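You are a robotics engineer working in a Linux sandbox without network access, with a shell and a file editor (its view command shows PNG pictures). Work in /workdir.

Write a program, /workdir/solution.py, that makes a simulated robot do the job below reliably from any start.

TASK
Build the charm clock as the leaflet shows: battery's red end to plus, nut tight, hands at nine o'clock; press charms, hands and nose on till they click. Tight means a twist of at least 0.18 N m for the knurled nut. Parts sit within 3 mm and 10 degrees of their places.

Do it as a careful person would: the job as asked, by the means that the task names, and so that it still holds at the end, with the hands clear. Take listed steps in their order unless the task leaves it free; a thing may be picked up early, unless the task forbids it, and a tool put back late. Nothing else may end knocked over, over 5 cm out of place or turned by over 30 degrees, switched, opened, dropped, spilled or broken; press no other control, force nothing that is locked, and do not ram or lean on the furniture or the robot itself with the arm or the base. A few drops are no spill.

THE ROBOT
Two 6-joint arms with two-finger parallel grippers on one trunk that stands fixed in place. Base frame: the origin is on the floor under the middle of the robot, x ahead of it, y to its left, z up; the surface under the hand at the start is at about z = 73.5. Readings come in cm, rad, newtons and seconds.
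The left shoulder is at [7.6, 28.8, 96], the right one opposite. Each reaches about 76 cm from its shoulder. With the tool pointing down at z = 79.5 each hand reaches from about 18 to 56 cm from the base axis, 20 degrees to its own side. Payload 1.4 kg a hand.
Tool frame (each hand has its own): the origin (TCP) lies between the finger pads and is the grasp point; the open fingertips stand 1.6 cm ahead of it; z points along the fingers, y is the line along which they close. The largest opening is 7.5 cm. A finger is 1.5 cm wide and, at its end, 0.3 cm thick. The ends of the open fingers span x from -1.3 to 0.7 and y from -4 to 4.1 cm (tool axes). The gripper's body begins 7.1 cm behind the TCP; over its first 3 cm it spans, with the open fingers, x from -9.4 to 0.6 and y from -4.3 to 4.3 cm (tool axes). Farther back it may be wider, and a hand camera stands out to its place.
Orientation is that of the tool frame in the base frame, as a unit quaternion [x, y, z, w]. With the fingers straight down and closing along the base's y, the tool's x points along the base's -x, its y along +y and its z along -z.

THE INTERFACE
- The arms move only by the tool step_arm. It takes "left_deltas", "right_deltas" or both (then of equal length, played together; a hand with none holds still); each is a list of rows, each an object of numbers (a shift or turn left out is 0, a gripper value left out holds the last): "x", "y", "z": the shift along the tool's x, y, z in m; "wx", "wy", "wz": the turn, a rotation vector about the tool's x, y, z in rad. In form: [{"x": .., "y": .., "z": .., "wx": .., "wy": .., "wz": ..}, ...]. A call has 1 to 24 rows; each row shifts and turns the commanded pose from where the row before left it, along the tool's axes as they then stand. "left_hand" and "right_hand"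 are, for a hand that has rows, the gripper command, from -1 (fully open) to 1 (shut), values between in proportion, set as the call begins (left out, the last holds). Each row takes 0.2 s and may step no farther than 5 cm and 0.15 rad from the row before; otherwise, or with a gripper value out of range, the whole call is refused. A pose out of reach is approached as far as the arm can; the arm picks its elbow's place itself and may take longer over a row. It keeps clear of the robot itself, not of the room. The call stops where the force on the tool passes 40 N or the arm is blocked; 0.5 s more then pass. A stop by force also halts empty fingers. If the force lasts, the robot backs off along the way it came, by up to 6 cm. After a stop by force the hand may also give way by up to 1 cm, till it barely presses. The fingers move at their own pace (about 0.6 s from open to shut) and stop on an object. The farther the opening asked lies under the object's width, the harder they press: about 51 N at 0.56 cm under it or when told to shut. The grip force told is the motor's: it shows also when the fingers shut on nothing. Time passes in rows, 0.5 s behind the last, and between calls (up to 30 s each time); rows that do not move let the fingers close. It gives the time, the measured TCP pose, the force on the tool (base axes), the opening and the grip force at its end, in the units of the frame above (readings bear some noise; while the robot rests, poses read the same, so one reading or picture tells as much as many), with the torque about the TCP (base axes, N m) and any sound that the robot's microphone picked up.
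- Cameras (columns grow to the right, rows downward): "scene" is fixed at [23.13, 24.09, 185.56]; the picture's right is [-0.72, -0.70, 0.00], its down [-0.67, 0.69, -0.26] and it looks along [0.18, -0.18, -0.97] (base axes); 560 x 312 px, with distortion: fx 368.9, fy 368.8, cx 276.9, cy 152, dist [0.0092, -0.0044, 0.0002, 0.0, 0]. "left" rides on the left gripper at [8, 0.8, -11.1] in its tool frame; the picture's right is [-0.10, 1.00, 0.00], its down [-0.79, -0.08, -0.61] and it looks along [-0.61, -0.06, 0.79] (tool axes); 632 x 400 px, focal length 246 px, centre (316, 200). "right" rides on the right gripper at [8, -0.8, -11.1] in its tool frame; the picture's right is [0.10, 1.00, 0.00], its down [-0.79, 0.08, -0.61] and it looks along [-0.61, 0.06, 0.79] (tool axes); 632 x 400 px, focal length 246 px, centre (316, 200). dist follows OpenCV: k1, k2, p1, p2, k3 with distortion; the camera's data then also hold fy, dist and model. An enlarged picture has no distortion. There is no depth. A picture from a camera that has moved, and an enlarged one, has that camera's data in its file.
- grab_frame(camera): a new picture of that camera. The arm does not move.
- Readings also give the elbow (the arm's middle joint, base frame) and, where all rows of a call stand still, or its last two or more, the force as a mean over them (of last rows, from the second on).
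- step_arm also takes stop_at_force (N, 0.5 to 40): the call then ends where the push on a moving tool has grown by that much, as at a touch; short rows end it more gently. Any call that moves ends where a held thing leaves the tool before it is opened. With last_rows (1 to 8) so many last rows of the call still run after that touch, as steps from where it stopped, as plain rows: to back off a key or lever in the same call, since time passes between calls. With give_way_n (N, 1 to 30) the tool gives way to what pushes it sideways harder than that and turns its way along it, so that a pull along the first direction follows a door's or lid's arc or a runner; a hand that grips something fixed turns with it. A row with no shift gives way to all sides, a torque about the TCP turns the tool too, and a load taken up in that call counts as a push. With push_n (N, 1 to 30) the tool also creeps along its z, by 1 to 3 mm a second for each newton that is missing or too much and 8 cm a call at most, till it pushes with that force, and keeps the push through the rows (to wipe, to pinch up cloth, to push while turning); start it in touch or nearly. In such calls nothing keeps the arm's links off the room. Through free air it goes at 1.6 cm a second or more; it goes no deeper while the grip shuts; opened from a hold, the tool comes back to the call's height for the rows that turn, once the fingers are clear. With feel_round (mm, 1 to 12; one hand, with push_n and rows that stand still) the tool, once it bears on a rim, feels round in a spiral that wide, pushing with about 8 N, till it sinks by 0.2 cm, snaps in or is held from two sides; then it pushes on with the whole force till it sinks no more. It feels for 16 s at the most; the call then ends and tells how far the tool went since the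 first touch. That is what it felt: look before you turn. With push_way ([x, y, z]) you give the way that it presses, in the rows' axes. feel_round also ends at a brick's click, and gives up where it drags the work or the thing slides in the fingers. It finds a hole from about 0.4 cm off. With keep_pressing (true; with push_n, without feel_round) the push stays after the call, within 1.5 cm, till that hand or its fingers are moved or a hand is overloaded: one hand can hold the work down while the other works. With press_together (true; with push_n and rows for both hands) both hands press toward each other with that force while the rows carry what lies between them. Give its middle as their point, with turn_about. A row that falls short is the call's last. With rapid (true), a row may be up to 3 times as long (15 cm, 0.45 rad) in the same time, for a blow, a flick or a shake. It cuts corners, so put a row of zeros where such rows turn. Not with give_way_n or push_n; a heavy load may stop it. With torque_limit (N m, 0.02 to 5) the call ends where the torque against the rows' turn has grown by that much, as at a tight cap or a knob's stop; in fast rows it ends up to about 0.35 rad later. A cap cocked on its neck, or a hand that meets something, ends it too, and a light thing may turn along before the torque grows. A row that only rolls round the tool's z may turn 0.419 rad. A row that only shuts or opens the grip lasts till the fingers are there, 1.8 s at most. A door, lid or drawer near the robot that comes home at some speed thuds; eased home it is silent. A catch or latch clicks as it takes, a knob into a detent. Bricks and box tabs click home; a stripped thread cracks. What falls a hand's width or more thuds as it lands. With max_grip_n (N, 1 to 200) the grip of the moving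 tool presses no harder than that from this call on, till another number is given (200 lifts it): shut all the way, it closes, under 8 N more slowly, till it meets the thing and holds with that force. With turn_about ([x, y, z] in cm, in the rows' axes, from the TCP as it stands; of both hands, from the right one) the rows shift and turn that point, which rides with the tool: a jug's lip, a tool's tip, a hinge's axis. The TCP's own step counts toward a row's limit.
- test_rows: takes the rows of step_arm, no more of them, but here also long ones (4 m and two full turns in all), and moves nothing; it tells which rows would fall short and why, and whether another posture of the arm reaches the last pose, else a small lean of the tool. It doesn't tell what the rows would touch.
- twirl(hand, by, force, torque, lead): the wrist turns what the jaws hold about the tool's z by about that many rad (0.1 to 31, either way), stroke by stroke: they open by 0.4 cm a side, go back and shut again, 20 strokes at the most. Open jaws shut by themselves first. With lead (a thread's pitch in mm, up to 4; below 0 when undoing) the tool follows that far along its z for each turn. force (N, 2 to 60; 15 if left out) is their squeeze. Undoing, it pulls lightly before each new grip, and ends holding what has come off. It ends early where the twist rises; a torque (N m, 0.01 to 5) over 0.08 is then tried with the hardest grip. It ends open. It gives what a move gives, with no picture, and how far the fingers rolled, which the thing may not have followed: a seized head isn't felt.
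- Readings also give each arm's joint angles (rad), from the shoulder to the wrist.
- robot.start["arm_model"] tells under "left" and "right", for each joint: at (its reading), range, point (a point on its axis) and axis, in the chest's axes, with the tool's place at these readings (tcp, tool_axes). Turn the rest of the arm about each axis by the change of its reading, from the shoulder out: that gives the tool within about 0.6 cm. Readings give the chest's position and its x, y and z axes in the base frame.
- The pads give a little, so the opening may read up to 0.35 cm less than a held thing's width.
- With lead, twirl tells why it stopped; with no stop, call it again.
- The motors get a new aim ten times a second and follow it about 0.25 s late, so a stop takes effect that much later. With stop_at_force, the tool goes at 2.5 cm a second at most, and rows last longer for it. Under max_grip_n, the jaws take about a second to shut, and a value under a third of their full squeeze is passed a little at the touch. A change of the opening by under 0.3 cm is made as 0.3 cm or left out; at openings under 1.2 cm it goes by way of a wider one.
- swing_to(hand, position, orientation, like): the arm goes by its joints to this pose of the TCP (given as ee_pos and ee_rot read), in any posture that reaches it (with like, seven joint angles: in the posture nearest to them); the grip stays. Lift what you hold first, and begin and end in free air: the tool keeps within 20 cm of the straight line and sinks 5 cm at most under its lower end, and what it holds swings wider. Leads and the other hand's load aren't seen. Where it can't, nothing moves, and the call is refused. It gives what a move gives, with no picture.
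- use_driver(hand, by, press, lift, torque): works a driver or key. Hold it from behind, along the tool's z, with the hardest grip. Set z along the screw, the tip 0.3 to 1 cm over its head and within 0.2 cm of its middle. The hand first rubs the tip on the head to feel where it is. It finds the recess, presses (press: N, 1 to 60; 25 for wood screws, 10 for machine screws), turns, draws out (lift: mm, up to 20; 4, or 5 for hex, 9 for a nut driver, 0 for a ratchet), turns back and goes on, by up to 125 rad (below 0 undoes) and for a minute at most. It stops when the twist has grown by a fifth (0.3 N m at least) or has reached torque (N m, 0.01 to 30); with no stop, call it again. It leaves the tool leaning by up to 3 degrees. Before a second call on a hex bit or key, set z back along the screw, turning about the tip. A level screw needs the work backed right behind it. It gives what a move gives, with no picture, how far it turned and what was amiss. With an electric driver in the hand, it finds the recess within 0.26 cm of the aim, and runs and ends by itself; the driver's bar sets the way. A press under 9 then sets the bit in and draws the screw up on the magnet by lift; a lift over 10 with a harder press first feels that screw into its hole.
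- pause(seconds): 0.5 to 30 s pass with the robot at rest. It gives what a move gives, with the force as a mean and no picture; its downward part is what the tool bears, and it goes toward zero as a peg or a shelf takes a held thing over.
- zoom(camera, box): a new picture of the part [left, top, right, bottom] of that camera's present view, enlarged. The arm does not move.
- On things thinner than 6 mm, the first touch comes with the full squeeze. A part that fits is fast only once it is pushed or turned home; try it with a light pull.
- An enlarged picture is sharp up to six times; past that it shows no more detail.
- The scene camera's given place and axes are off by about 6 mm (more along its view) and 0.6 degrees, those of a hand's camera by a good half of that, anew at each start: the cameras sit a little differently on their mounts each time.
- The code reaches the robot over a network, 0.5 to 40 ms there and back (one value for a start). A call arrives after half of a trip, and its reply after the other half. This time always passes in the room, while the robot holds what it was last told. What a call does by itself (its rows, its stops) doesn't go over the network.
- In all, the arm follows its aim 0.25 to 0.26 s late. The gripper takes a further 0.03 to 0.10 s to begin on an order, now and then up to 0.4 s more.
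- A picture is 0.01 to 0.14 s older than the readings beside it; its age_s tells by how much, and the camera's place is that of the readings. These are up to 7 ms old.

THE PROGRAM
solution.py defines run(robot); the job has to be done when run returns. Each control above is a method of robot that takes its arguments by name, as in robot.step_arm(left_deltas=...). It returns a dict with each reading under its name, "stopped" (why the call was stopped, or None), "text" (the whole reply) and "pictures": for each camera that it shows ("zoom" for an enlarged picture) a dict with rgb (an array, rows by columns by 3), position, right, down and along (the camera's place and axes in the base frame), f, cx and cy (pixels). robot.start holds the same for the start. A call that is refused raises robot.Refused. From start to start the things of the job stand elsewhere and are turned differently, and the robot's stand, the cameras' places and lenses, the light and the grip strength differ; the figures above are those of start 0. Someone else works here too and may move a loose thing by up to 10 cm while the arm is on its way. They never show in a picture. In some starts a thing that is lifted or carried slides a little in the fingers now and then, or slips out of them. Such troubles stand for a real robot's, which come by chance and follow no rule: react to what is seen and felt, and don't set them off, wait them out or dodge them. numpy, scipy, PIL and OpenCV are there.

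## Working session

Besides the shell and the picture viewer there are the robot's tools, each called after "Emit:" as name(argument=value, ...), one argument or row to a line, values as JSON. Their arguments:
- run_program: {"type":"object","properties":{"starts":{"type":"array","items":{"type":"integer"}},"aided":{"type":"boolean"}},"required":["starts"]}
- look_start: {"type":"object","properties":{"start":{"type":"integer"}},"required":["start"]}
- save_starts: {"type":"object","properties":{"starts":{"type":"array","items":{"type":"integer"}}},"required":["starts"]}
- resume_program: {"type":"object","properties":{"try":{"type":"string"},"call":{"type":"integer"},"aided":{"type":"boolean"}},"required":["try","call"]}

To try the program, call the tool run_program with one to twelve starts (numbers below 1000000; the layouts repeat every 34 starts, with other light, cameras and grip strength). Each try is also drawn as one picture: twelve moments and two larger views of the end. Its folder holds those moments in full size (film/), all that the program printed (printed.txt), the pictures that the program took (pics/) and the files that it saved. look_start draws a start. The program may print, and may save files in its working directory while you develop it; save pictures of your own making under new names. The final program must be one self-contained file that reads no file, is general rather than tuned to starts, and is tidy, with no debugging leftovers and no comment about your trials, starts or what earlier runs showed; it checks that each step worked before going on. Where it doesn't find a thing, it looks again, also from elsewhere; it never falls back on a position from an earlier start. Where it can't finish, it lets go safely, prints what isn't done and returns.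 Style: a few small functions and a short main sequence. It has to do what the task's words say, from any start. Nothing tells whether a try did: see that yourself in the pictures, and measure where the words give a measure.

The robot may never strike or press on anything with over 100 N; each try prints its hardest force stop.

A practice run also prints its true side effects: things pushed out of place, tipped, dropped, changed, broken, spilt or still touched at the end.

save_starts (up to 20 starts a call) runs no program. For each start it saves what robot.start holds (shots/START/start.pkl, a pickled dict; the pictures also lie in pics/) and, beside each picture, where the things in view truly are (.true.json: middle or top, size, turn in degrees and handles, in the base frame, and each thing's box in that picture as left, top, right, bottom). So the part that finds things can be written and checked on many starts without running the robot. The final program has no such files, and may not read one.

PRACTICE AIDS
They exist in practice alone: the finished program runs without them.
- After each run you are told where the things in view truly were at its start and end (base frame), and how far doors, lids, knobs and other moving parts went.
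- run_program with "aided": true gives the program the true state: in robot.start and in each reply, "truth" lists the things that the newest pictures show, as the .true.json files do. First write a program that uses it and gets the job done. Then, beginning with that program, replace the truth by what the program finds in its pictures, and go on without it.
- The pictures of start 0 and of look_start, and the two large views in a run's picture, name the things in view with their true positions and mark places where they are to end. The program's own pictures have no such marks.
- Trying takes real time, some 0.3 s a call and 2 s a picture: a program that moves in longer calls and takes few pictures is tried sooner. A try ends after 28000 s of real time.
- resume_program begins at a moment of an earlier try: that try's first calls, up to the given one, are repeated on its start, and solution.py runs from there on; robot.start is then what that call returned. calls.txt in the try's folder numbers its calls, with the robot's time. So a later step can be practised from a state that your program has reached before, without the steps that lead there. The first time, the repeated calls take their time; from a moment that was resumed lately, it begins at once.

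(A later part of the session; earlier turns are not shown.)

```bash
cd /workdir; cat src/a_geometry.py src/b_models.py src/c_vision.py
```

```text
"""Builds the charm clock in the leaflet's order: battery, dial, nut, bears, hearts, stars, hands, nose.

Parts are found by matching solid models to the pictures. Each arm calibrates itself on the clock's base,
and every fit is steered by the hand camera. Lengths are in cm, poses are 4 x 4 matrices in the base frame.
"""
from collections import namedtuple
from dataclasses import dataclass

import cv2
import numpy as np
from numpy.linalg import inv, norm
from scipy import ndimage
from scipy.optimize import least_squares
from scipy.spatial.transform import Rotation

TABLE = 73.5
BEAM_FRONT, BEAM_TOP, POST_RADIUS = 16.1, 86.8, 6.3


class Trouble(Exception):
    """A step did not work out."""


# ---------------------------------------------------------------- geometry

def turn(axis, angle):
    """Pose(s) that turn about the x, y or z axis (0, 1, 2)."""
    angle = np.asarray(angle, float)
    pose = np.tile(np.eye(4), angle.shape + (1, 1))
    i, j = (axis + 1) % 3, (axis + 2) % 3
    pose[..., i, i] = pose[..., j, j] = np.cos(angle)
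    pose[..., j, i], pose[..., i, j] = np.sin(angle), -np.sin(angle)
    return pose


def shift(x=0.0, y=0.0, z=0.0):
    pose = np.eye(4)
    pose[:3, 3] = x, y, z
    return pose


def flat(x, y, z, yaw):
    return shift(x, y, z) @ turn(2, yaw)


def twist(six):
    """The pose for a shift and a rotation vector."""
    pose = shift(*six[:3])
    pose[:3, :3] = Rotation.from_rotvec(six[3:]).as_matrix()
    return pose


def untwist(pose):
    return np.concatenate([pose[..., :3, 3], Rotation.from_matrix(pose[..., :3, :3]).as_rotvec()], -1)


def carry(pose, points):
    """Points moved by one pose, or by each of many."""
    if pose.ndim == 2:
        return np.asarray(points) @ pose[:3, :3].T + pose[:3, 3]
    return np.asarray(points) @ pose[..., :3, :3].swapaxes(-1, -2) + pose[..., None, :3, 3]


def yaw_of(pose):
    return np.arctan2(pose[1, 0] - pose[0, 1], pose[0, 0] + pose[1, 1])


def lean_of(pose):
    return np.arccos(np.clip(pose[2, 2], -1, 1))


def wrap(angle, period=2 * np.pi):
    return (angle + period / 2) % period - period / 2


def apart(a, b):
    return norm(a[:2, 3] - b[:2, 3])


# ---------------------------------------------------------------- solid models
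# A model is a list of layers, painted in order. A layer is a union of convex point clouds of one colour.

Layer = namedtuple('Layer', 'colour pieces traced', defaults=[True])

MAT, WOOD, TAN, BLACK = (150, 175, 150), (206, 174, 119), (248, 220, 155), (59, 58, 54)
GOLD, WHITE, ROSE, IRIS = (192, 157, 66), (258, 260, 234), (278, 196, 198), (100, 160, 212)
RED, GREEN, BLUE, YELLOW, PINK = (215, 45, 65), (80, 152, 85), (56, 128, 207), (245, 215, 70), (240, 165, 192)
BASE_TOP, DIAL_SEAT, DIAL_FACE, MUZZLE_TOP, RIM_HEIGHT = 1.14, 3.06, 0.6, 1.69, 0.28
SHAFT = ((0.394, 5.56), (0.304, 6.35), (0.217, 7.35), (0.141, 8.22))
BATTERY_Y, RING = -5.58, 8.3
# Sections through a finger: tool z, least and greatest x, thickness.
FINGER = np.array([[1.6, -0.39, 0.49, 0.24], [1.48, -0.75, 0.615, 0.275], [-1.15, -2.67, 0.615, 0.75], [-5.2, -5.45, 0.615, 2.44]])


def oval(a, b=None, x=0.0, y=0.0, power=1.0, count=32):
    angle = np.arange(count) * 2 * np.pi / count
    unit = np.c_[np.cos(angle), np.sin(angle)]
    return np.sign(unit) * abs(unit) ** power * [a, b or a] + [x, y]


def prism(outline, *heights):
    return np.vstack([np.c_[outline, np.full(len(outline), z)] for z in heights])


def block(x0, x1, y0, y1, *heights):
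    return prism([[x0, y0], [x1, y0], [x1, y1], [x0, y1]], *heights)


def lathe(*profile, x=0.0, y=0.0, count=32):
    return np.vstack([prism(oval(r, r, x, y, count=count), z) for r, z in profile])


def bevelled(outline, low, high, bevel):
    outline = np.asarray(outline, float)
    along = np.roll(outline, -1, 0) - np.roll(outline, 1, 0)
    outward = along[:, ::-1] * [1, -1] / norm(along, axis=1, keepdims=True) * bevel
    return np.vstack([prism(outline - (1 - np.cos(a)) * outward, low + bevel * (1 - np.sin(a)), high - bevel * (1 - np.sin(a)))
                      for a in np.radians([0, 25, 50, 90])])


def mirrored(half):
    return np.vstack([half, np.multiply(half[::-1], [-1, 1])])


def pair(piece):
    return [piece, piece * [-1, 1, 1]]


def moved(model, pose):
    return [layer._replace(pieces=[carry(pose, piece) for piece in layer.pieces]) for layer in model]


def points_of(model):
    return np.vstack([piece for layer in model for piece in layer.pieces])


def shaft_model(low):
    lows = [low] + [top for _, top in SHAFT]
    colours = ((163, 140, 66), (150, 148, 128), (163, 140, 66), (137, 135, 110))
    return [Layer(colour, [lathe((r, max(z, low)), (r, top))])
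            for colour, z, (r, top) in zip(colours, lows, SHAFT) if top > low]


def base_model():
    top, y = BASE_TOP, BATTERY_Y
    corners = np.vstack([oval(0.3, 0.3, i, j, count=12) for i in (-2.49, 2.49) for j in (-2.49, 2.49)])
    black = [bevelled(cv2.convexHull(corners.astype(np.float32))[:, 0], top, DIAL_SEAT, 0.29)]
    black += pair(lathe((0.78, top), (0.78, DIAL_SEAT), x=3.6, y=3.0))
    black += pair(lathe((0.48, top), (0.48, 3.78), (0.29, 3.97), x=3.6, y=3.0))
    black += pair(block(2.63, 2.91, y - 1.06, y + 1.06, top, 2.0))
    for side in (-1, 1):
        black += pair(block(1.32, 2.91, y + side * 0.78, y + side * 1.06, top, 2.0))
    posts = [lathe((0.6, top), (0.6, DIAL_SEAT), x=i, y=j) for i in (-5.9, 5.9) for j in (-5.9, 5.9)]
    minus, plus = pair(block(-4.21, -3.36, y - 0.09, y + 0.09, top))
    return [Layer(WOOD, [lathe((9.37, 0), (9.37, top), count=96)]),
            Layer((191, 80, 62), [plus, block(3.69, 3.88, y - 0.42, y + 0.42, top)]), Layer(BLACK, [minus]),
            Layer(WOOD, posts, False), Layer(BLACK, black)] + shaft_model(DIAL_SEAT)


def dial_model():
    face, disc = DIAL_FACE, oval(10.56, count=120)
    brow = pair(prism([[0, 0], [10.2, 2.8], [9.9, 5.6], [5.7, 9.7], [4.0, 9.8]], 0, face))
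    ears = pair(prism(oval(2.6, 2.6, 8.05, 8.05), 0, face))
    return [Layer(TAN, [prism(np.vstack([disc[55:], disc[:6]]), 0, face), prism(disc[23:38], 0, face)]),
            Layer(TAN, brow + ears + [prism(np.vstack([disc[23:38] * 0.99, [[-8, 0], [8, 0]]]), face)], False),
            Layer(ROSE, pair(prism(oval(1.3, 1.3, 8.49, 8.49), face)) + pair(prism(oval(1.11, 0.81, 4.4, -1.6), face))),
            Layer(WHITE, pair(prism(oval(1.41, 1.11, 3.6, 3.0), face))),
            Layer(IRIS, pair(prism(oval(0.85, 0.85, 3.6, 3.0), face))),
            Layer(BLACK, pair(prism(oval(0.56, 0.56, 3.6, 3.0), face)), False),
            Layer(WHITE, [lathe((2.28, face), (2.28, MUZZLE_TOP), count=64)]),
            Layer(BLACK, [lathe((0.43, MUZZLE_TOP))])]


def bear_model(colour):
    head = mirrored([[0.02, -1.22], [0.42, -1.21], [0.84, -1.12], [1.2, -0.94], [1.46, -0.69], [1.57, -0.39],
                     [1.615, -0.08], [1.56, 0.21], [1.46, 0.52], [1.23, 0.79], [0.87, 0.98], [0.42, 1.04], [0.02, 1.07]])
    top = 1.11
    body = [bevelled(head, 0, top, 0.125)] + pair(bevelled(oval(0.46, 0.52, 1.153, 0.868, count=24), 0, top, 0.125))
    spots = pair(prism(oval(0.217, 0.217, 1.197, 1.012), top)) + pair(prism(oval(0.28, 0.237, 1.062, -0.46), top))
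    return [Layer(colour, body), Layer((245, 215, 220), spots),
            Layer(WHITE, pair(prism(oval(0.386, 0.266, 0.686, 0.175), top))),
            Layer(IRIS, pair(prism(oval(0.17, 0.25, 0.686, 0.175), top)), False)]


def heart_model():
    half = [[-0.03, -1.27], [0.09, -1.26], [0.31, -1.12], [0.64, -0.78], [0.96, -0.47], [1.19, -0.2], [1.32, 0.04],
            [1.4, 0.325], [1.38, 0.64], [1.21, 0.91], [0.95, 1.1], [0.625, 1.105], [0.355, 0.98], [0.145, 0.83],
            [0.045, 0.6], [-0.4, -0.1], [-0.3, -0.9]]
    return [Layer(PINK, pair(bevelled(half, 0, 1.11, 0.125)))]


def star_model():
    flanks = [[0.45, 0], [0.405, 0.8], [0.126, 1.38], [0.044, 1.472], [0.01, 1.502]], [[0.5, 0], [0.589, 0.6], [0.317, 0.95]]
    rays = [bevelled(mirrored(flank), 0, 1.085, 0.1) for flank in flanks]
    return [Layer(GOLD, [carry(turn(2, k * 2 * np.pi / 5), ray) for k in range(5) for ray in rays])]


def hand_model(colour, length, half_width, hole):
    blade = mirrored([[half_width, 0.3], [half_width, length - 0.77], [0.001, length]])
    return [Layer(colour, [prism(blade, 0.035, 0.18), lathe((0.742, 0), (0.742, 0.8))]),
            Layer(tuple(np.multiply(colour, 0.4)), [lathe((hole, 0.8))], False)]


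def nose_model():
    angle = np.radians(np.arange(0, 91, 15))
    return [Layer((75, 48, 42), [lathe((0.89, 0), *zip(0.42 + 0.47 * np.cos(angle), 0.94 + 0.4 * np.sin(angle)))])]


def battery_model():
    cell = [Layer(GREEN, [lathe((0.69, -2.45), (0.69, 1.33))]), Layer((175, 60, 52), [lathe((0.69, 1.33), (0.69, 2.45))])]
    return moved(cell, shift(z=0.7) @ turn(1, np.pi / 2))


def finger_model(opening):
    """The fingers and the gripper's body in the tool frame."""
    def slab(*levels):
        return np.vstack([block(x0, x1, opening / 2, opening / 2 + thick, z) for z, x0, x1, thick in levels])
    tip, root = slab(*FINGER[:3]), slab(*FINGER[2:])
    return [Layer(BLACK, [tip, tip * [1, -1, 1], root, root * [1, -1, 1]]),
            Layer(BLACK, [block(-9.4, 1.0, -6.5, 6.5, -6.6, -11)], False)]


# A grip: the heading across the jaws and its middle in the part's frame, the width there, the fingertips' height,
# and a cost (from 3 up it only serves to fetch the part).
Grip = namedtuple('Grip', 'heading x y width tip cost')
# A kind of part. Charms have a least height for the fingertips, which must stay above the rims on the dial.
# A fallen part is a kind of its own, with its stance and the kind that it becomes when it is tipped forward.
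Kind = namedtuple('Kind', 'model symmetry grips least_tip stance tips_to', defaults=[-1.0, np.eye(4), None])


def both_ways(*grips):
    return [grip._replace(heading=np.radians(grip.heading + half)) for grip in grips for half in (0, 180)]


def any_way(width, tip, cost, y=0.0):
    return both_ways(*[Grip(heading, 0, y, width, tip, cost) for heading in range(0, 180, 15)])


BEAR_GRIPS = both_ways(Grip(90, 0, 0.1, 3.17, 0.6, 0), Grip(0, 0, -0.1, 2.4, 0.6, 0.5)) + any_way(3.3, 0.3, 4)
HEART_GRIPS = both_ways(Grip(135, 0.28, 0.04, 2.4, 0.6, 0), Grip(45, -0.28, 0.04, 2.4, 0.6, 0),
                        Grip(90, 0, 0.4, 2.8, 0.6, 0.7)) + any_way(2.7, 0.3, 4, 0.1)
STAR_GRIPS = both_ways(*[Grip(90 + a, -0.46 * np.sin(np.radians(a)), 0.46 * np.cos(np.radians(a)), 2.85, 0.6, 0)
                         for a in range(0, 360, 72)])
HAND_GRIPS = both_ways(*[Grip(90 + a, 0, 0, 1.48, 0.25, abs(a) / 30) for a in (-20, -10, 0, 10, 20)]) + any_way(1.48, 0.28, 3)
BATTERY_GRIPS = both_ways(Grip(0, 0, 0, 1.38, 0.3, 0), Grip(90, 0, 0, 4.9, 0.3, 3),
                          *[Grip(a, 0, 0, 2.0, 0.3, 3 + abs(a) / 20) for a in (-45, -30, -15, 15, 30, 45)])
KINDS = {
    'base': Kind(base_model(), 1, []),
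    'dial': Kind(dial_model(), 1, any_way(4.56, 0.9, 0)),
    'battery': Kind(battery_model(), 1, BATTERY_GRIPS),
    'nut': Kind([Layer(GOLD, [lathe((1.255, 0), (1.255, 0.9), count=48)]), Layer((70, 55, 25), [lathe((0.425, 0.9))])],
                24, any_way(2.5, 0.3, 0)),
    'green bear': Kind(bear_model(GREEN), 1, BEAR_GRIPS, 0.43),
    'blue bear': Kind(bear_model(BLUE), 1, BEAR_GRIPS, 0.43),
    'yellow bear': Kind(bear_model(YELLOW), 1, BEAR_GRIPS, 0.43),
    'red bear': Kind(bear_model(RED), 1, BEAR_GRIPS, 0.43),
    'heart': Kind(heart_model(), 1, HEART_GRIPS, 0.43),
    'star': Kind(star_model(), 5, STAR_GRIPS, 0.43),
    'hour hand': Kind(hand_model((54, 53, 50), 4.19, 0.395, 0.31), 1, HAND_GRIPS),
    'minute hand': Kind(hand_model((66, 118, 195), 6.15, 0.274, 0.23), 1, HAND_GRIPS),
    'nose': Kind(nose_model(), 24, any_way(1.74, 0.35, 0)),
}
SMALL_PARTS = list(KINDS)[2:]


def fallen_kind(part, rotation, heading, symmetry, tips_to):
    """The kind for a part that lies turned by this rotation, and is to be tipped toward that heading."""
    body = KINDS[part].model[:1]
    stance = rotation @ shift(z=-points_of(body)[:, 2].max() / 2)
    points = carry(stance, points_of(body))
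    low, high = points.min(0), points.max(0)
    (x, y, _), (width, depth, _) = (low + high) / 2, high - low
    grips = [Grip(np.radians(heading), x, min(high[1] - 0.9, 0), width, 0.4, 0)]
    grips += both_ways(Grip(90, x, 0, width, 0.4, 3), Grip(0, x, y, depth, 0.4, 3))
    stance = shift(z=-low[2]) @ stance
    return Kind(moved(body, stance), symmetry, grips, stance=stance, tips_to=tips_to)


def fallen_kinds(part, *sides):
    """The ways in which a dropped part may lie: on its edge with one of these sides (degrees round it) down, or face down."""
    kinds = {f'{part}, on side {side}': fallen_kind(part, turn(0, np.pi / 2) @ turn(2, np.radians(-90 - side)), 90,
                                                   2 if side % 180 == 90 and part != 'nose' else 1, part) for side in sides}
    if part != 'nut':
        kinds[f'{part}, face down'] = fallen_kind(part, turn(1, np.pi), sides[0], KINDS[part].symmetry, next(iter(kinds)))
    return kinds


for fallen in [('nut', 90), ('nose', 90), ('star', 270), ('heart', 90, 225, 315),
               *[(name, 90, 270, 0, 180) for name in SMALL_PARTS if 'bear' in name]]:
    KINDS.update(fallen_kinds(*fallen))


def part_of(name):
    return name.split(',')[0]


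@dataclass(eq=False)
class Thing:
    """A thing, with the share of its outline and the likeness of its colours where it was seen."""
    name: str
    pose: np.ndarray
    share: float = 0.0
    likeness: float = 0.0

    @property
    def part(self):
        return part_of(self.name)

    @property
    def fallen(self):
        return self.name != self.part

    @property
    def score(self):
        return self.share + self.likeness - 0.1 * self.fallen

    @property
    def model(self):
        return KINDS[self.name].model

    @property
    def layers(self):
        return moved(self.model, self.pose)

    @property
    def middle(self):
        points = points_of(self.model)
        return carry(self.pose, (points.min(0) + points.max(0)) / 2)

    @property
    def radius(self):
        return norm(points_of(self.model)[:, :2], axis=1).max()

    def overlaps(self, other):
        return norm((self.middle - other.middle)[:2]) < 2.2

    def turns(self):
        """The poses in which it looks the same as now."""
        symmetry = KINDS[self.name].symmetry
        return self.pose @ turn(2, np.arange(symmetry) * 2 * np.pi / symmetry)


# ---------------------------------------------------------------- the leaflet

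# A step: the part, its place on the base, how far above that it may first touch and where it rests unpressed,
# whether it has to click, and from how far aside it still finds its way in.
Step = namedtuple('Step', 'name place entry rest clicks slack', defaults=[0.8])


def charm(name, hour):
    angle = hour * np.pi / 6
    return Step(name, shift(RING * np.sin(angle), RING * np.cos(angle), DIAL_SEAT + DIAL_FACE), RIM_HEIGHT, 0, True, 0.19)
< truncated lines 353-365 >
....layers]


# ---------------------------------------------------------------- vision

LYING, LEANING = (0.3, 0.3, 0.4, 0.01, 0.01, 0.15), (0.5, 0.5, 0.8, 0.15, 0.15, 0.15)


def tone(rgb):
    """Colour as logarithms, with brightness counting little, so that light and shade matter less."""
    rgb = np.asarray(rgb, np.float32)
    logs = np.log(np.maximum(rgb, 0.2 * rgb.max(-1, keepdims=True)) + 6)
    return logs - 0.7 * logs.mean(-1, keepdims=True)


def shaded(colour, beside):
    """The colour of a side face, which is darker and mirrors what lies beside it."""
    beside = np.asarray(beside, float)
    return np.asarray(colour) * 0.5 * (beside / beside.mean(-1, keepdims=True)) ** 0.8


def glaring(colour, share=0.4):
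    return (1 - share) * np.asarray(colour) + share * np.array(WHITE)


def bleached(colour):
    """A colour in glare so strong that the light ones are overexposed."""
    return glaring(colour, 0.7 * (np.max(colour, -1, keepdims=True) / 245) ** 2)


class Picture:
    """A picture, with the layers that stand in front of whatever is looked for."""

    def __init__(self, rgb, focal, centre, camera, screens=()):
        self.rgb, self.focal, self.centre, self.camera = rgb, focal, np.asarray(centre, float), camera
        self.screens = list(screens)
        self.size = np.array(rgb.shape[1::-1])
        self.smooth = cv2.GaussianBlur(rgb.astype(np.float32), (0, 0), 0.7)
        self.tone = tone(self.smooth)

    def project(self, points):
        local = (np.asarray(points) - self.camera[:3, 3]) @ self.camera[:3, :3]
        return self.centre + self.focal * local[..., :2] / np.maximum(local[..., 2:], 0.3)

    def on_plane(self, pixels, z):
        rays = np.insert((pixels - self.centre) / self.focal, 2, 1, axis=-1) @ self.camera[:3, :3].T
        return self.camera[:3, 3] + rays * (z - self.camera[2, 3]) / np.minimum(rays[..., 2:], -1e-3)

    def scale(self, point):
        """Pixels for a centimetre at this point."""
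        return self.focal / max((point - self.camera[:3, 3]) @ self.camera[:3, 2], 0.3)

    def paint(self, layers):
        """A map of the layer on top at each pixel, and the outlines of the traced pieces."""
        labels, outlines = np.full(self.size[::-1], -1, np.int16), []
        for index, layer in enumerate(layers):
            for piece in layer.pieces:
                pixels = self.project(piece)
                if (pixels.max(0) > 0).all() and (pixels.min(0) < self.size).all():
                    hull = cv2.convexHull(pixels.astype(np.float32), returnPoints=False)[:, 0]
                    cv2.fillConvexPoly(labels, np.round((pixels[hull] - 0.5) * 16).astype(np.int32), index, shift=4)
                    if layer.traced:
                        outlines.append((index, piece[hull], pixels[hull]))
        return labels, outlines


def camera_pose(data):
    pose = shift(*data['position'])
    pose[:3, :3] = Rotation.from_matrix(np.c_[data['right'], data['down'], data['along']]).as_matrix()
    return pose


def outline_samples(picture, layers, own):
    """Points on the visible outlines of the layers in the range own, with normals and the colours on both sides."""
    labels, outlines = picture.paint(layers)
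    rows = [np.zeros((0, 6))]
    for index, corners, pixels in outlines:
        if index in own:
            sides = np.roll(pixels, -1, 0) - pixels
            lengths = norm(sides, axis=1) + 1e-9
            ends = np.cumsum(lengths)
            marks = np.arange(2, ends[-1], 4)
            i = np.searchsorted(ends, marks)
            share = ((ends[i] - marks) / lengths[i])[:, None]
            rows.append(np.c_[corners[i] * share + np.roll(corners, -1, 0)[i] * (1 - share),
                              sides[i, ::-1] * [1, -1] / lengths[i, None], np.full(len(i), index)])
    rows = np.vstack(rows)
    pixels = picture.project(rows[:, :3])
    inside = ((pixels > 4) & (pixels < picture.size - 4)).all(1)
    rows, pixels = rows[inside], pixels[inside]
    inner, outer = (labels[tuple((pixels + step * rows[:, 3:5]).astype(int).T[::-1])] for step in (-1.3, 1.6))
    colours = np.array([layer.colour for layer in layers] + [MAT], float)
    seen = (inner == rows[:, 5]) & (outer < inner) & (colours[inner] != colours[outer]).any(1)
    return rows[seen, :3], rows[seen, 3:5], colours[inner[seen]], colours[outer[seen]]


def find_edges(picture, pixels, normals, inner, outer, reach):
    """Along each normal: where the colour changes from inner to outer, and how well it does."""
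    steps = np.arange(-reach - 2, reach + 2.01, 0.5)
    path = pixels[:, None] + steps[:, None] * normals[:, None] - 0.5
    across = normals[:, None, ::-1] * [-1.2, 1.2]

    def sample(image):
        return sum(cv2.remap(image, (path + k * across).astype(np.float32), None, cv2.INTER_LINEAR,
                             borderMode=cv2.BORDER_REPLICATE) for k in (-1, 0, 1)) / 3

    tones, scores = sample(picture.tone), []
    change = tones[:, :-8] - tones[:, 8:]
    for colour in (inner, shaded(inner, outer), glaring(inner), bleached(inner)):
        wanted = (tone(colour) - tone(outer))[:, None]
        size = norm(wanted, axis=2) + 1e-6
        along = (change * wanted).sum(2) / size
        aside = np.sqrt(np.maximum((change ** 2).sum(2) - along ** 2, 0))
        scores.append((np.minimum(along, 1.2 * size + 0.2 * along) - 0.7 * aside) / size)
    score = np.max(scores, 0)
    row, best = np.arange(len(pixels)), np.argmax(score * (1 - 0.3 * (steps[4:-4] / reach) ** 2), 1)
    ramp = sample(picture.smooth)[row[:, None], best[:, None] + np.arange(9)]
    span = (ramp[:, 0] - ramp[:, 8])[:, None]
    share = np.clip(((ramp - ramp[:, 8:]) * span).sum(2) / ((span ** 2).sum(2) + 1e-6), -0.2, 1.2)
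    offset = steps[best] + 0.5 * (share.sum(1) - 0.5)
    return pixels + offset[:, None] * normals, np.clip((score[row, best] - 0.15) / 0.3, 0, 1)


def refine(picture, model, prior, spread, reach=0.3, behind=(), before=None, start=None):
    """Fits a model's outlines to the picture. Returns its pose and the share of the outline that was found."""
    behind, before = list(behind), picture.screens if before is None else list(before)
    own = range(len(behind), len(behind) + len(model))
    stiffness = 1 / np.square(spread)
    six = np.zeros(6) if start is None else untwist(inv(prior) @ start)
    widest = np.clip(reach * picture.scale(prior[:3, 3]), 4, 40)
    for pixel_reach in np.geomspace(widest, 3, int(2 + widest ** 0.5)).round():
        pose = prior @ twist(six)
        points, normals, inner, outer = outline_samples(picture, behind + moved(model, pose) + before, own)
        if len(points) < 12:
            return pose, 0.0
        edges, trust = find_edges(picture, picture.project(points), normals, inner, outer, pixel_reach)
        points = carry(inv(pose), points)

        def misfit(values):
            return ((picture.project(carry(prior @ twist(values), points)) - edges) * normals).sum(1)

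        for tolerance in np.maximum(0.6, pixel_reach / 3 * 0.75 ** np.arange(4)):
            error = misfit(six)
            slope = np.stack([(misfit(six + 1e-4 * unit) - error) / 1e-4 for unit in np.eye(6)], 1)
            weight = trust / (1 + (error / tolerance) ** 2) ** 2 / (3 * tolerance) ** 2
            six = six - np.linalg.solve(slope.T @ (slope * weight[:, None]) + np.diag(stiffness),
                                        slope.T @ (weight * error) + stiffness * six)
    return prior @ twist(six), float(np.mean(trust * (abs(misfit(six)) < 1.5)))


def against_mat(picture):
    """The picture with the mat's light and shade evened out, a mask of the bare mat, and one of the open view."""
    grid = np.dstack(np.meshgrid(*(np.arange(n) + 0.5 for n in picture.size)))
    places = picture.on_plane(grid, TABLE)
    screened = (picture.paint(picture.screens)[0] >= 0).astype(np.uint8)
    view = (cv2.dilate(screened, np.ones((5, 5), np.uint8)) == 0) & (places[..., 0] > BEAM_FRONT - 1)
    hue = picture.tone - picture.tone.mean(2, keepdims=True)
    mat_hue = tone(MAT) - tone(MAT).mean()
    mat = view & (norm(hue - mat_hue, axis=2) < 0.2) & (hue[..., 1] - hue[..., 0] > 0) & (hue[..., 1] > 0.03)
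    mat &= (abs(places[..., 0] - 48) < 34) & (abs(places[..., 1]) < 65)
    if mat.sum() < 500:
        return picture.smooth, mat, view
    local = np.median(picture.smooth[mat], axis=0) * np.ones_like(picture.smooth)
    scale = picture.scale(np.median(places[mat], axis=0))
    for blur in (8, 3, 1.5):
        even = picture.smooth / local * MAT
        if blur < 8:
            mat = view & (norm(tone(even) - tone(MAT), axis=2) < 0.15)
        small = cv2.resize(np.dstack([picture.smooth, np.ones(mat.shape)]) * mat[..., None], None, fx=0.125, fy=0.125,
                           interpolation=cv2.INTER_AREA)
        sums = cv2.resize(cv2.GaussianBlur(small, (0, 0), blur * scale / 8), tuple(map(int, picture.size)))
        local = (sums[..., :3] + 0.02 * local) / (sums[..., 3:] + 0.02)
    even = (picture.smooth / local * MAT).astype(np.float32)
    return even, view & (norm(tone(even) - tone(MAT), axis=2) < 0.17), view


def erased(picture, even, layers):
    """The evened picture with bare mat wherever it shows what these layers lead one to expect."""
    labels, tones, result = picture.paint(layers)[0], tone(even), even.copy()
    for index in np.unique(labels[labels >= 0]):
        near = cv2.dilate((labels == index).astype(np.uint8), np.ones((7, 7), np.uint8)) > 0
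        near[near] = unlike(tones[near], layers[index].colour) < 0.3
        result[near] = MAT
    return result


def match(picture, even, view, name, place, slack, yaws=None):
    """Slides and turns a coloured drawing of the part over the picture. Returns the likeliest poses, with scores."""
    model, symmetry = KINDS[name].model, KINDS[name].symmetry
    points = points_of(model)
    middle = (points.min(0) + points.max(0)) / 2
    radius = norm(points - middle, axis=1).max()
    place = np.r_[place[:2], place[2] + middle[2]]
    pixels = picture.project(place + prism(oval(radius), -middle[2], middle[2]))
    zoom = min(1.0, (34 + 3 * radius) / np.ptp(pixels, axis=0).max())
    pad = int(slack * picture.scale(place) * zoom) + 1
    corner, size = pixels.min(0) - 4 / zoom, np.ceil(np.ptp(pixels, axis=0) * zoom).astype(int) + 9
    warp = np.c_[np.eye(2) * zoom, pad - (corner - 0.5) * zoom - 0.5]
    patch, valid = (cv2.warpAffine(cv2.GaussianBlur(image, (0, 0), 0.3 / zoom), warp, tuple(map(int, size + 2 * pad)))
                    for image in (even, view.astype(np.float32)))
    tones = tone(patch)
    from_mat = norm(tones - tone(MAT), axis=2)
    gains = []
    for layer in model:
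        off = unlike(tones, layer.colour)
        gains.append(((from_mat - off) / (from_mat + off + 0.05) * (valid > 0.9)).astype(np.float32))
    clutter = (np.clip(from_mat / 0.2 - 0.6, 0, 1) * (valid > 0.9)).astype(np.float32)
    canvas = Picture(np.zeros((*size[::-1], 3)), picture.focal * zoom, (picture.centre - corner) * zoom, picture.camera)
    found = []
    for yaw in np.radians(np.arange(0, 360 / symmetry, 15 if symmetry > 5 else 10)) if yaws is None else yaws:
        pose = flat(*place, yaw) @ shift(*-middle)
        labels = canvas.paint(moved(model, pose))[0]
        body = (labels >= 0).astype(np.float32)
        fringe = cv2.dilate(body, np.ones((7, 7), np.uint8)) - cv2.dilate(body, np.ones((3, 3), np.uint8))
        total = sum(cv2.matchTemplate(gain, (labels == index).astype(np.float32), cv2.TM_CCORR) for index, gain in enumerate(gains))
        _, score, _, at = cv2.minMaxLoc((total - 0.5 * cv2.matchTemplate(clutter, fringe, cv2.TM_CCORR)) / (body.sum() + 1))
        moved_to = picture.on_plane(picture.project(place) + (np.array(at) - pad) / zoom, place[2])
        found.append(Thing(name, shift(*(moved_to - place)) @ pose, likeness=score))
    scores = np.array([thing.score for thing in found])
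    peaks = (scores >= ndimage.maximum_filter1d(scores, 5, mode='wrap')) & (scores > scores.max() - 0.1)
    return [found[index] for index in np.argsort(-scores) if peaks[index]][:4]


def unlike(tones, colour):
    """How far tones are from a colour in light, in shade, overexposed or in glare."""
    looks = [colour, shaded(colour, MAT), np.multiply(colour, 0.6), np.minimum(glaring(colour, 0.25), [190, 205, 195]),
             np.minimum(bleached(colour), [235, 255, 235]), *(glaring(colour, share) for share in (0.12, 0.25, 0.4, 0.65, 1))]
    return (norm(tones[..., None, :] - tone(looks), axis=-1) + np.array([0, 3, 3, 6, 6, 2, 4, 5, 9, 12]) / 100).min(-1)


def blobs(picture, even, mat, view):
    """Patches that stand out from the mat: the place on the table, the area in cm2 and the tones of each."""
    solid = cv2.morphologyEx((view & ~mat).astype(np.uint8), cv2.MORPH_OPEN, np.ones((2, 2), np.uint8))
    count, labels, stats, centres = cv2.connectedComponentsWithStats(solid)
    for index in range(1, count):
        place = picture.on_plane(centres[index] + 0.5, TABLE + 0.5) - [0, 0, 0.5]
        if stats[index, 4] > 25 and 12 < place[0] < 82 and abs(place[1]) < 68:
            yield place, stats[index, 4] / picture.scale(place) ** 2, tone(even[labels == index])


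def identify(picture, even, view, name, place, slack, spread, reach, yaws=None, behind=()):
    """The best fit of a kind of thing near a place."""
    best = Thing(name, shift(*place))
    for guess in match(picture, even, view, name, place, slack, yaws):
        nearby = yaw_of(guess.pose) + np.radians([-5, 0, 5])
        guess = match(picture, even, view, name, np.r_[guess.middle[:2], place[2]], 0.3 * slack + 0.2, nearby)[0]
        if guess.likeness > 0.05:
            fit = Thing(name, *refine(picture, guess.model, guess.pose, spread, reach, behind), guess.likeness)
            best = max(best, fit, key=lambda thing: thing.score)
    return best


def in_view(picture, view, thing):
    """Whether a thing lies inside the picture and is not much hidden."""
    pixels = picture.project(points_of(thing.layers))
    return ndimage.map_coordinates(view.astype(float), pixels.T[::-1], order=0).mean() > 0.75


def spot(picture, names):
    """The small parts that lie on the mat in this picture. Less is asked of bears, as glare can wash out their markings."""
    even, mat, view = against_mat(picture)
    found = []
    for place, area, tones in blobs(picture, even, mat, view):
        if 1.0 < area < 30:
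            fits = [identify(picture, even, view, name, place, 0.8 if area < 12 else 2.5, LYING, 0.2)
                    for name in names if np.mean(unlike(tones, KINDS[name].model[0].colour) < 0.3) > 0.25]
            for thing in sorted(fits, key=lambda fit: -fit.score):
                share, score = (0.42, 0.55) if thing.name.endswith('bear') else (0.5, 0.8)
                if thing.share > share and thing.score > score and in_view(picture, view, thing) and not any(map(thing.overlaps, found)):
                    found.append(thing)
    return found
```

```bash
cd /workdir; tail -22 src/b_models.py; cat src/d_arm.py src/e_calibrate.py
```

```text
# whether it has to click, and from how far aside it still finds its way in.
Step = namedtuple('Step', 'name place entry rest clicks slack', defaults=[0.8])


def charm(name, hour):
    angle = hour * np.pi / 6
    return Step(name, shift(RING * np.sin(angle), RING * np.cos(angle), DIAL_SEAT + DIAL_FACE), RIM_HEIGHT, 0, True, 0.19)


def on_shaft(name, height, rest, clicks, yaw=0.0):
    return Step(name, flat(0, 0, height, yaw), SHAFT[-1][1] - height, rest, clicks)


STEPS = [Step('battery', shift(0, BATTERY_Y, BASE_TOP), 0.9, 0.45, True),
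         on_shaft('dial', DIAL_SEAT, 0, False), on_shaft('nut', DIAL_SEAT + MUZZLE_TOP, 0.45, False),
         charm('green bear', 9), charm('blue bear', 6), charm('yellow bear', 3), charm('red bear', 12),
         *[charm('heart', hour) for hour in (11, 1, 5, 7)], *[charm('star', hour) for hour in (10, 2, 4, 8)],
         on_shaft('hour hand', 5.9, 0, True, np.pi / 2), on_shaft('minute hand', 6.8, 0, True),
         on_shaft('nose', 7.7, 0, True)]
FINISHED = [layer for step in STEPS for layer in Thing(step.name, step.place).layers]


# ---------------------------------------------------------------- the arms

SHOULDERS = {'left': shift(6, 30, 96), 'right': shift(6, -30, 96)}
UPPER_ARM, FOREARM, FOREARM_BEND, WRIST = 26.4, np.hypot(24.5, 6), np.arctan2(6, 24.5), 7.4
FLANGE = turn(1, np.pi) @ shift(4.4, 0, 16.63)
LOWEST = np.array([-2.0, -1.5, FOREARM_BEND + 0.15, -1.5, -1.45, -2.0])
HIGHEST = np.array([2.0, 2.0, 2.9, 1.5, 1.45, 2.0])
FRICTION_LAG, LOADED_LAG = np.array([7, 4, 6, 6, 6.5, 6]) / 1000, np.array([0, 9, 0, 0, 0, 0]) / 1000
BACKLASH = np.array([2.7, 0, 0, 0, 1, 0.5]) / 1000
STIFFNESS = np.array([80, 80, 80, 10, 10, 10]) * 100
WIDE_OPEN, FINGERTIP, PAD = 7.5, 1.6, np.array([-0.05, 0, 1.25])
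HOVER, CRUISE = 4.0, TABLE + 11
# The camera, the gripper's body and the fingertips, in the tool frame.
CAMERA = np.vstack([block(7.2, 10.2, -2.2, 2.2, -12.4), block(7.2, 8.7, -2.2, 2.2, -10.2), block(2, 5, -2, 2, -10)])
BODY, TIPS = block(-9.4, 1, -5, 5, -7.1), block(-0.6, 0.6, -2.6, 2.6, FINGERTIP)


def forward(shoulder, joints):
    """The tool's pose(s) for six joint angles."""
    q = np.moveaxis(joints, -1, 0)
    return (shoulder @ turn(2, q[0]) @ shift(2) @ turn(1, q[1]) @ shift(z=UPPER_ARM) @ turn(1, q[2])
            @ shift(-6, 0, 24.5) @ turn(1, q[3]) @ shift(z=WRIST) @ turn(1, -np.pi) @ turn(0, q[4]) @ turn(2, q[5]) @ FLANGE)


def inverse(shoulder, pose, least_bend=0.0):
    """The joint angles for the tool's pose(s). Where that is too far, the arm stretches toward it."""
    wrist = inv(shoulder) @ pose @ inv(FLANGE)
    swing = np.arctan2(wrist[..., 1, 3], wrist[..., 0, 3])
    m = turn(2, -swing) @ wrist
    dip = np.pi + np.arctan2(m[..., 0, 2], m[..., 2, 2])
    out, up = m[..., 0, 3] - 2 - WRIST * np.sin(dip), m[..., 2, 3] - WRIST * np.cos(dip)
    cosine = (out ** 2 + up ** 2 - UPPER_ARM ** 2 - FOREARM ** 2) / (2 * UPPER_ARM * FOREARM)
    bend = np.arccos(np.clip(cosine, -1, np.cos(least_bend)))
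    lift = np.arctan2(out, up) - np.arctan2(FOREARM * np.sin(bend), UPPER_ARM + FOREARM * np.cos(bend))
    return np.stack([swing, lift, bend + FOREARM_BEND, dip - lift - bend - FOREARM_BEND,
                     np.arcsin(np.clip(-m[..., 1, 2], -1, 1)), np.arctan2(m[..., 1, 0], m[..., 1, 1])], -1)


def pointing(heading, pitch):
    """The tool's turn: fingers down, leaning forward by pitch, the camera looking along heading."""
    return turn(2, heading) @ turn(1, np.pi - np.asarray(pitch))


def hand_points(opening):
    """Points on the fingers, the gripper's body and its camera, in the tool frame."""
    points = [CAMERA, BODY]
    for z in (1.6, 1.4, 1.0, 0.5, 0, -1, -2, -3, -4, -5.2):
        back, front, thick = (np.interp(-z, -FINGER[:, 0], column) for column in FINGER.T[1:])
        points += [[(x, side * (opening / 2 + y), z) for x in np.linspace(back, front, 5) for y in (0, thick) for side in (-1, 1)]]
    return np.vstack(points)


def clearance(poses):
    """How far the hand stays from the beam that carries the arms, and from their posts."""
    x, y, z = np.moveaxis(carry(poses, np.vstack([CAMERA, BODY, TIPS, (BODY + TIPS) / 2])), -1, 0)
    return np.minimum(np.maximum(x - BEAM_FRONT, z - BEAM_TOP), np.hypot(x - 6, abs(y) - 30) - POST_RADIUS).min(-1)


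def as_rows(poses):
    steps = [untwist(inv(a) @ b) * [0.01, 0.01, 0.01, 1, 1, 1] for a, b in zip(poses, poses[1:])]
    return [dict(zip(('x', 'y', 'z', 'wx', 'wy', 'wz'), map(float, step))) for step in steps]


class Arm:
    """One arm with its camera. Its joints and poses are the true ones: the readings, corrected by the calibration."""

    def __init__(self, robot, side):
        self.robot, self.side, self.shoulder = robot, side, SHOULDERS[side]
        self.offsets, self.sag, self.reading = np.zeros(6), np.zeros(2), None
        self.lag = self.load = np.zeros(6)
        self.clicked = False
        self.note(robot.start)
        data = robot.start['pictures'][side]
        self.given_lens = self.lens = inv(self.pose) @ camera_pose(data)
        self.focal, self.centre, self.size = data['f'], (data['cx'], data['cy']), np.array(data['rgb'].shape[1::-1])

    def note(self, reply):
        pose = shift(*reply[self.side + '_ee_pos'])
        pose[:3, :3] = Rotation.from_quat(reply[self.side + '_ee_rot']).as_matrix()
        motors = inverse(SHOULDERS[self.side], pose)
        self.reading = motors if self.reading is None else np.clip(self.reading, motors - BACKLASH, motors + BACKLASH)
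        self.opening, self.torque, self.reply = reply[self.side + '_width'], reply[self.side + '_wrist_torque'][2], reply
        self.listen(reply)

    def listen(self, reply):
        self.clicked |= any(sound in str(reply.get('heard')) for sound in ('snap', 'click'))
        return reply

    def errors(self, joints):
        """What the true joint angles have more than the readings."""
        errors = np.zeros_like(joints) + self.offsets
        errors[..., 1] += self.sag[0] * (np.sin(joints[..., 1]) - 0.5)
        errors[..., 3] += self.sag[1] * np.sin(joints[..., 1:4].sum(-1))
        return errors

    @property
    def joints(self):
        return self.reading + self.errors(self.reading)

    @property
    def pose(self):
        return forward(self.shoulder, self.joints)

    def margin(self, poses):
        """How far (rad) the joints stay from their limits at the pose(s); below 0 it is out of reach.

        The elbow's room counts less, as a stretched arm is unsteady. A centimetre to the robot's body counts as 0.1 rad.
        """
        joints = inverse(self.shoulder, poses)
        reading = joints - self.errors(joints)
        room = np.minimum((np.minimum(reading, joints) - LOWEST) * [1, 1, 0.45, 1, 1, 1], HIGHEST - reading).min(-1)
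        return np.minimum(room, 0.1 * np.minimum(clearance(poses) + 1, clearance(forward(SHOULDERS[self.side], reading))))

    def send(self, rows, opening=None, **options):
        """Plays rows. Tells whether they were cut short."""
        if opening is not None:
            options[self.side + '_hand'] = float(np.clip(1 - 2 * opening / WIDE_OPEN, -1, 1))
        self.note(self.robot.step_arm(**{self.side + '_deltas': rows}, **options))
        halted = bool(self.reply['stopped']) or 'out of reach' in self.reply['text']
        if halted or 'now the measured' in self.reply['text']:
            self.lag = self.load = np.zeros(6)
        log('step', self, rows=rows, options=options)  # DBG
        return halted

    def give(self, joints, push):
        """How far the aims must lie past these angles for the soft joints to press the fingers straight down."""
        steps = forward(self.shoulder, joints + 1e-4 * np.eye(6)) - forward(self.shoulder, joints)
        return -push * (steps @ np.r_[PAD, 1])[:, 2] / 1e-4 / STIFFNESS

    def follow(self, path, push=None, stride=4.0, rest=1, least=1, **options):
        """Goes through a list of joint angles. The last aim leads by as much as friction will hold each joint back.

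        With push (N, 0 too) the hand expects to bear on something, and presses down with that force.
        Tells whether the way was cut short.
        """
        path = np.vstack([self.reading, np.clip(path - self.errors(np.array(path)), LOWEST, HIGHEST)])
        last = path[-1] - path[-2]
        way, far = np.sign(last), abs(last) > 0.015
        friction = FRICTION_LAG + LOADED_LAG * abs(np.sin(path[-1, 1]))
        carried = self.lag if push is not None else np.clip(self.lag, -2.5 * friction, 2.5 * friction)
        slack = friction - carried * way
        loads = [self.load] + [self.give(joints, push or 0) for joints in path[1:]]
        aims = path + loads + np.array([self.lag] + [carried] * (len(path) - 1))
        aims[-1] += way * np.where(far, slack, np.maximum(slack, 0.001) * np.clip(abs(last) / 0.002, 0, 1) ** 2)
        rows = []
        for a, b in zip(aims, aims[1:]):
            poses = forward(self.shoulder, np.linspace(a, b, 9))
            length = sum(max(norm(six[:3]) / stride, norm(six[3:]) / 0.12) for six in map(untwist, inv(poses[:-1]) @ poses[1:]))
            count = max(int(max(length, abs(b - a)[:3].max() / 0.12)) + 1, least)
            rows += as_rows(forward(self.shoulder, np.linspace(a, b, count + 1)))
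        rows += [{'x': 0}] * rest
        for first in range(0, len(rows), 24):
            if self.send(rows[first:first + 24], **options):
                return True
        self.load, self.lag = loads[-1], aims[-1] - loads[-1] - self.reading
        if push is None:
            self.lag = np.where(far, friction * way, np.clip(self.lag, -2.5 * friction, 2.5 * friction))
        return False

    def press(self, push):
        """Presses down with a force from where the hand is."""
        self.follow([self.joints], push, stride=0.8, rest=2)

    def relax(self):
        """Takes back the aims' lead, so that nothing jumps when the fingers move."""
        aims = np.linspace(self.reading + self.lag + self.load, self.reading, 4)
        if not self.send(as_rows(forward(self.shoulder, aims))):
            self.lag, self.load = aims[-1] - self.reading, np.zeros(6)

    def line(self, pose):
        """Joint angles along the straight way from here to a pose."""
        start = self.pose
        way = untwist(inv(start) @ pose)
        count = int(max(norm(way[:3]) / 2, norm(way[3:]) / 0.1)) + 1
        return [inverse(self.shoulder, start @ twist(way * (k + 1) / count), 0.2) for k in range(count)]

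    def go(self, path, **options):
        if path and self.follow(path, **options) and (self.reply['stopped'] or abs(self.joints - path[-1]).max() > 0.06):
            raise Trouble(f'the {self.side} arm met something')

    def move(self, pose, **options):
        self.go(self.line(pose), **options)

    def lift(self, height=HOVER):
        self.move(shift(z=height) @ self.pose, least=2, rest=2)

    def come_down(self, pose, **options):
        """Goes to a pose from just above it, so that friction holds the joints back in a known way."""
        self.move(shift(z=1.0) @ pose, least=3, **options)
        self.move(pose, least=4, rest=3)

    def come_round(self, pose):
        """Comes down to a pose, and once or twice more if the fingers end up too far from it."""
        for _ in range(3):
            self.come_down(pose)
            if norm(self.miss(pose) / [0.5, 0.5, 0.3]) < 1:
                break

    def miss(self, pose):
        """How far the finger pads are from where they would be at that pose."""
        return (self.pose - pose)[:3] @ np.r_[PAD, 1]

    def raised(self, joints, height):
        """The posture nearest to this one in which no part of the hand is below that height."""
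        for _ in range(4):
            pose = forward(self.shoulder, joints)
            missing = height - carry(pose, hand_points(WIDE_OPEN))[:, 2].min()
            if missing > 0.05:
                joints = inverse(self.shoulder, shift(z=missing) @ pose, 0.35)
                joints = np.clip(joints - self.offsets, LOWEST, HIGHEST) + self.offsets
        return joints

    def travel(self, pose, **options):
        """Goes up, across above everything on the table and if need be above the beam, and down to a pose."""
        start, goal = self.joints, inverse(self.shoulder, pose, 0.3)
        for cruise in (CRUISE, BEAM_TOP + 2):
            up, down = ([self.raised(joints, height) for height in np.linspace(TABLE, cruise, 4)[1:]] for joints in (start, goal))
            across = [self.raised(joints, cruise) for joints in np.linspace(up[-1], down[-1], 6)[1:-1]]
            if clearance(forward(self.shoulder, np.linspace(up[-1:] + across, across + down[-1:], 5))).min() > 2:
                break
        path = [start] + up + across + down[::-1] + [goal]
        self.go([b for a, b in zip(path, path[1:]) if norm(a - b) > 1e-3], rest=2, **options)

    def park(self):
        outward = np.sign(self.shoulder[1, 3])
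        pose = shift(20, 52 * outward, 98) @ pointing(outward, 0)
        if apart(self.pose, pose) > 3:
            self.travel(pose)

    def grip(self, opening, **options):
        before = self.reading
        if not self.send([{'x': 0}] * 3, opening, **options):
            self.lag = self.lag + before - self.reading

    def shut(self):
        """Shuts the fingers gently, so that nothing is flicked away, and then squeezes."""
        self.relax()
        self.grip(0, max_grip_n=6)
        self.grip(0, max_grip_n=200)

    def wait(self):
        self.send([{'x': 0}] * 4)

    def look(self, points=None, box=None):
        """A picture, enlarged to take in these points or that box."""
        camera = self.pose @ self.lens
        if points is not None:
            pixels = Picture(np.zeros((8, 8, 3)), self.focal, self.centre, camera).project(points)
            box = np.clip([pixels.min(0), pixels.max(0)], 0, self.size).ravel()
        if box is None:
            data = self.listen(self.robot.grab_frame(camera=self.side))['pictures'][self.side]
        else:
            half = self.size / 2 * np.clip(np.max(np.subtract(box[2:], box[:2]) / self.size), 1 / 5, 0.99)
            middle = np.clip(np.add(box[2:], box[:2]) / 2, half, self.size - half)
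            box = [*map(float, middle - half), *map(float, middle + half)]
            data = self.listen(self.robot.zoom(camera=self.side, box=box))['pictures']['zoom']
        log('pic', self, data=data)  # DBG
        return Picture(data['rgb'], data['f'], (data['cx'], data['cy']), camera, moved(finger_model(self.opening), self.pose))


# ---------------------------------------------------------------- calibration

def viewpoints(arm, place, count):
    """Well spread poses from which the hand camera sees a place clear of the fingers."""
    outward = np.arctan2(*(place - arm.shoulder[:3, 3])[1::-1])
    for distances in ((24, 29), (24, 29, 35, 42)):
        grid = np.meshgrid(outward + np.linspace(-1.5, 1.5, 11), np.linspace(-0.3, 0.75, 8), (-0.25, 0, 0.25), distances)
        heading, pitch, roll, distance = (axis.ravel() for axis in grid)
        poses = pointing(heading, pitch) @ turn(0, roll)
        sight = carry(arm.lens, distance[:, None] * [0, -0.3, 0.95])
        poses[:, :3, 3] = place - (poses[:, :3, :3] @ sight[..., None])[..., 0]
        hand = carry(poses, hand_points(WIDE_OPEN))
        poses = poses[(arm.margin(poses) > 0.14) & (hand[..., 2].min(1) > CRUISE + 1) & (hand[..., 0].min(1) > 20)]
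        if len(poses) > 35:
            break
    joints, chosen = inverse(arm.shoulder, poses) * [1, 1, 1, 1.5, 1.5, 0.7], [arm.joints]
    for _ in range(min(count, len(poses))):
        index = norm(joints[:, None] - chosen, axis=2).min(1).argmax() if len(chosen) > 1 else norm(joints - joints.mean(0), axis=1).argmin()
        chosen.append(joints[index])
        yield poses[index]


def around(thing, margin):
    """Points that enclose a thing with a margin."""
    points = points_of(thing.model)
    low, high = points.min(0), points.max(0)
    return carry(thing.pose, prism(oval(*(high - low)[:2] / 2 + margin, *(high + low)[:2] / 2), low[2], high[2]))


def find_large(picture, name, yaws=None, level=0.0):
    """The base or the dial in a picture whose camera pose may be some degrees off."""
    even, mat, view = against_mat(picture)
    fits = [identify(picture, even, view, name, place + [0, 0, level], 5, (3, 3, 3, 0.1, 0.1, 0.2), 1.2, yaws)
            for place, area, _ in blobs(picture, even, mat, view) if 120 < area < 900]
    log_text('large', name, [round(thing.share, 2) for thing in fits])  # DBG
    return max((thing for thing in fits if thing.share > 0.72), key=lambda thing: thing.score, default=None)


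# What is calibrated, as usual value and spread: joint offsets, sag, the shoulder's mount, the camera's mount.
USUAL = np.r_[np.zeros(6), 0.009, 0.01, 0, 0, -0.5, 0, -0.01, np.zeros(6)]
SPREAD = np.r_[0.01, 0.015, 0.015, 0.07, 0.04, 0.04, 0.005, 0.005, 3, 3, 0.6, 0.008, 0.008, [0.3] * 3, [0.006] * 3]


def adjust(arm, sightings, base, first):
    """Fits an arm's errors to its sightings of the base and of its own fingers. Returns each sighting's misfit.

    The first arm also places the base.
    """
    readings, bases, fingers = map(np.array, zip(*sightings))
    start, ahead = base.pose, np.array([0, 0.7, 1.3, 1.14, 0, 0])

    def misfit(values):
        own = USUAL + SPREAD * values[3:]
        arm.offsets, arm.sag, arm.lens = own[:6], own[6:8], twist(own[13:]) @ arm.given_lens
        arm.shoulder = SHOULDERS[arm.side] @ twist(np.r_[own[8:13], 0])
        base.pose = flat(*start[:2, 3] + values[:2] * first, TABLE, yaw_of(start) + values[2] * first)
        seen = inv(base.pose) @ forward(arm.shoulder, readings + arm.errors(readings)) @ arm.lens @ bases
        return np.r_[np.ravel(np.c_[untwist(seen) / [0.07, 0.07, 0.06, 0.003, 0.003, 0.003],
                                    untwist(arm.lens @ fingers) / [0.08, 0.04, 0.08, 0.02, 0.02, 0.01]]),
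                     (forward(arm.shoulder, ahead + arm.errors(ahead)) - forward(SHOULDERS[arm.side], ahead))[:2, 3] / 0.8,
                     values[:3] / 10, values[3:]]

    fit = least_squares(misfit, np.zeros(3 + len(USUAL)))
    fit = least_squares(misfit, fit.x, loss='soft_l1', f_scale=2)
    log_text('cal', len(sightings), np.sqrt(np.mean(fit.fun[:-24] ** 2)), base.pose[:2, 3], np.degrees(arm.offsets), fit.x[9:])  # DBG
    return norm(misfit(fit.x)[:12 * len(sightings)].reshape(-1, 12), axis=1)


def find_fingers(arm, picture):
    """Where a picture shows the fingers, and the share of their outline."""
    fits = []
    for step in np.vstack([np.zeros(3), np.eye(3), -np.eye(3)]):
        start = arm.pose @ shift(*0.8 * step)
        fits.append(refine(picture, finger_model(arm.opening), arm.pose, [1] * 3 + [0.02] * 3, 1.5, before=[], start=start))
        if fits[-1][1] > 0.8:
            break
    return max(fits, key=lambda fit: fit[1])


def calibrate(arm, base, first):
    """Calibrates an arm from several views of the base."""
    sightings = []
    for pose in viewpoints(arm, base.pose[:3, 3], 14):
        arm.travel(pose)
        arm.grip(WIDE_OPEN)
        tag('cal')  # DBG
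        picture = arm.look(np.vstack([around(base, 1.5 if len(sightings) > 1 else 5), carry(arm.pose, block(0, 0, -4.5, 4.5, -1, 2))]))
        if len(sightings) > 1:
            seen = Thing('base', *refine(picture, base.model, base.pose, (1, 1, 1, 0.04, 0.04, 0.04), 1.2))
        else:
            seen = find_large(picture, 'base', yaw_of(base.pose) + np.array([-0.1, 0, 0.1]))
        fingers, share = find_fingers(arm, picture)
        log_text('seen', seen and seen.share, share)  # DBG
        if seen and seen.share > 0.68 and share > 0.65:
            sightings.append((arm.reading, *inv(picture.camera) @ [seen.pose, fingers]))
            misfits = adjust(arm, sightings, base, first)
            if len(sightings) > 5 and misfits.max() > 5:
                log_text('OUTLIER', misfits)  # DBG
                del sightings[misfits.argmax()]
                adjust(arm, sightings, base, first)
        if len(sightings) == 8:
            break
    if len(sightings) < 5:
        raise Trouble(f'the {arm.side} arm could not be calibrated')
```

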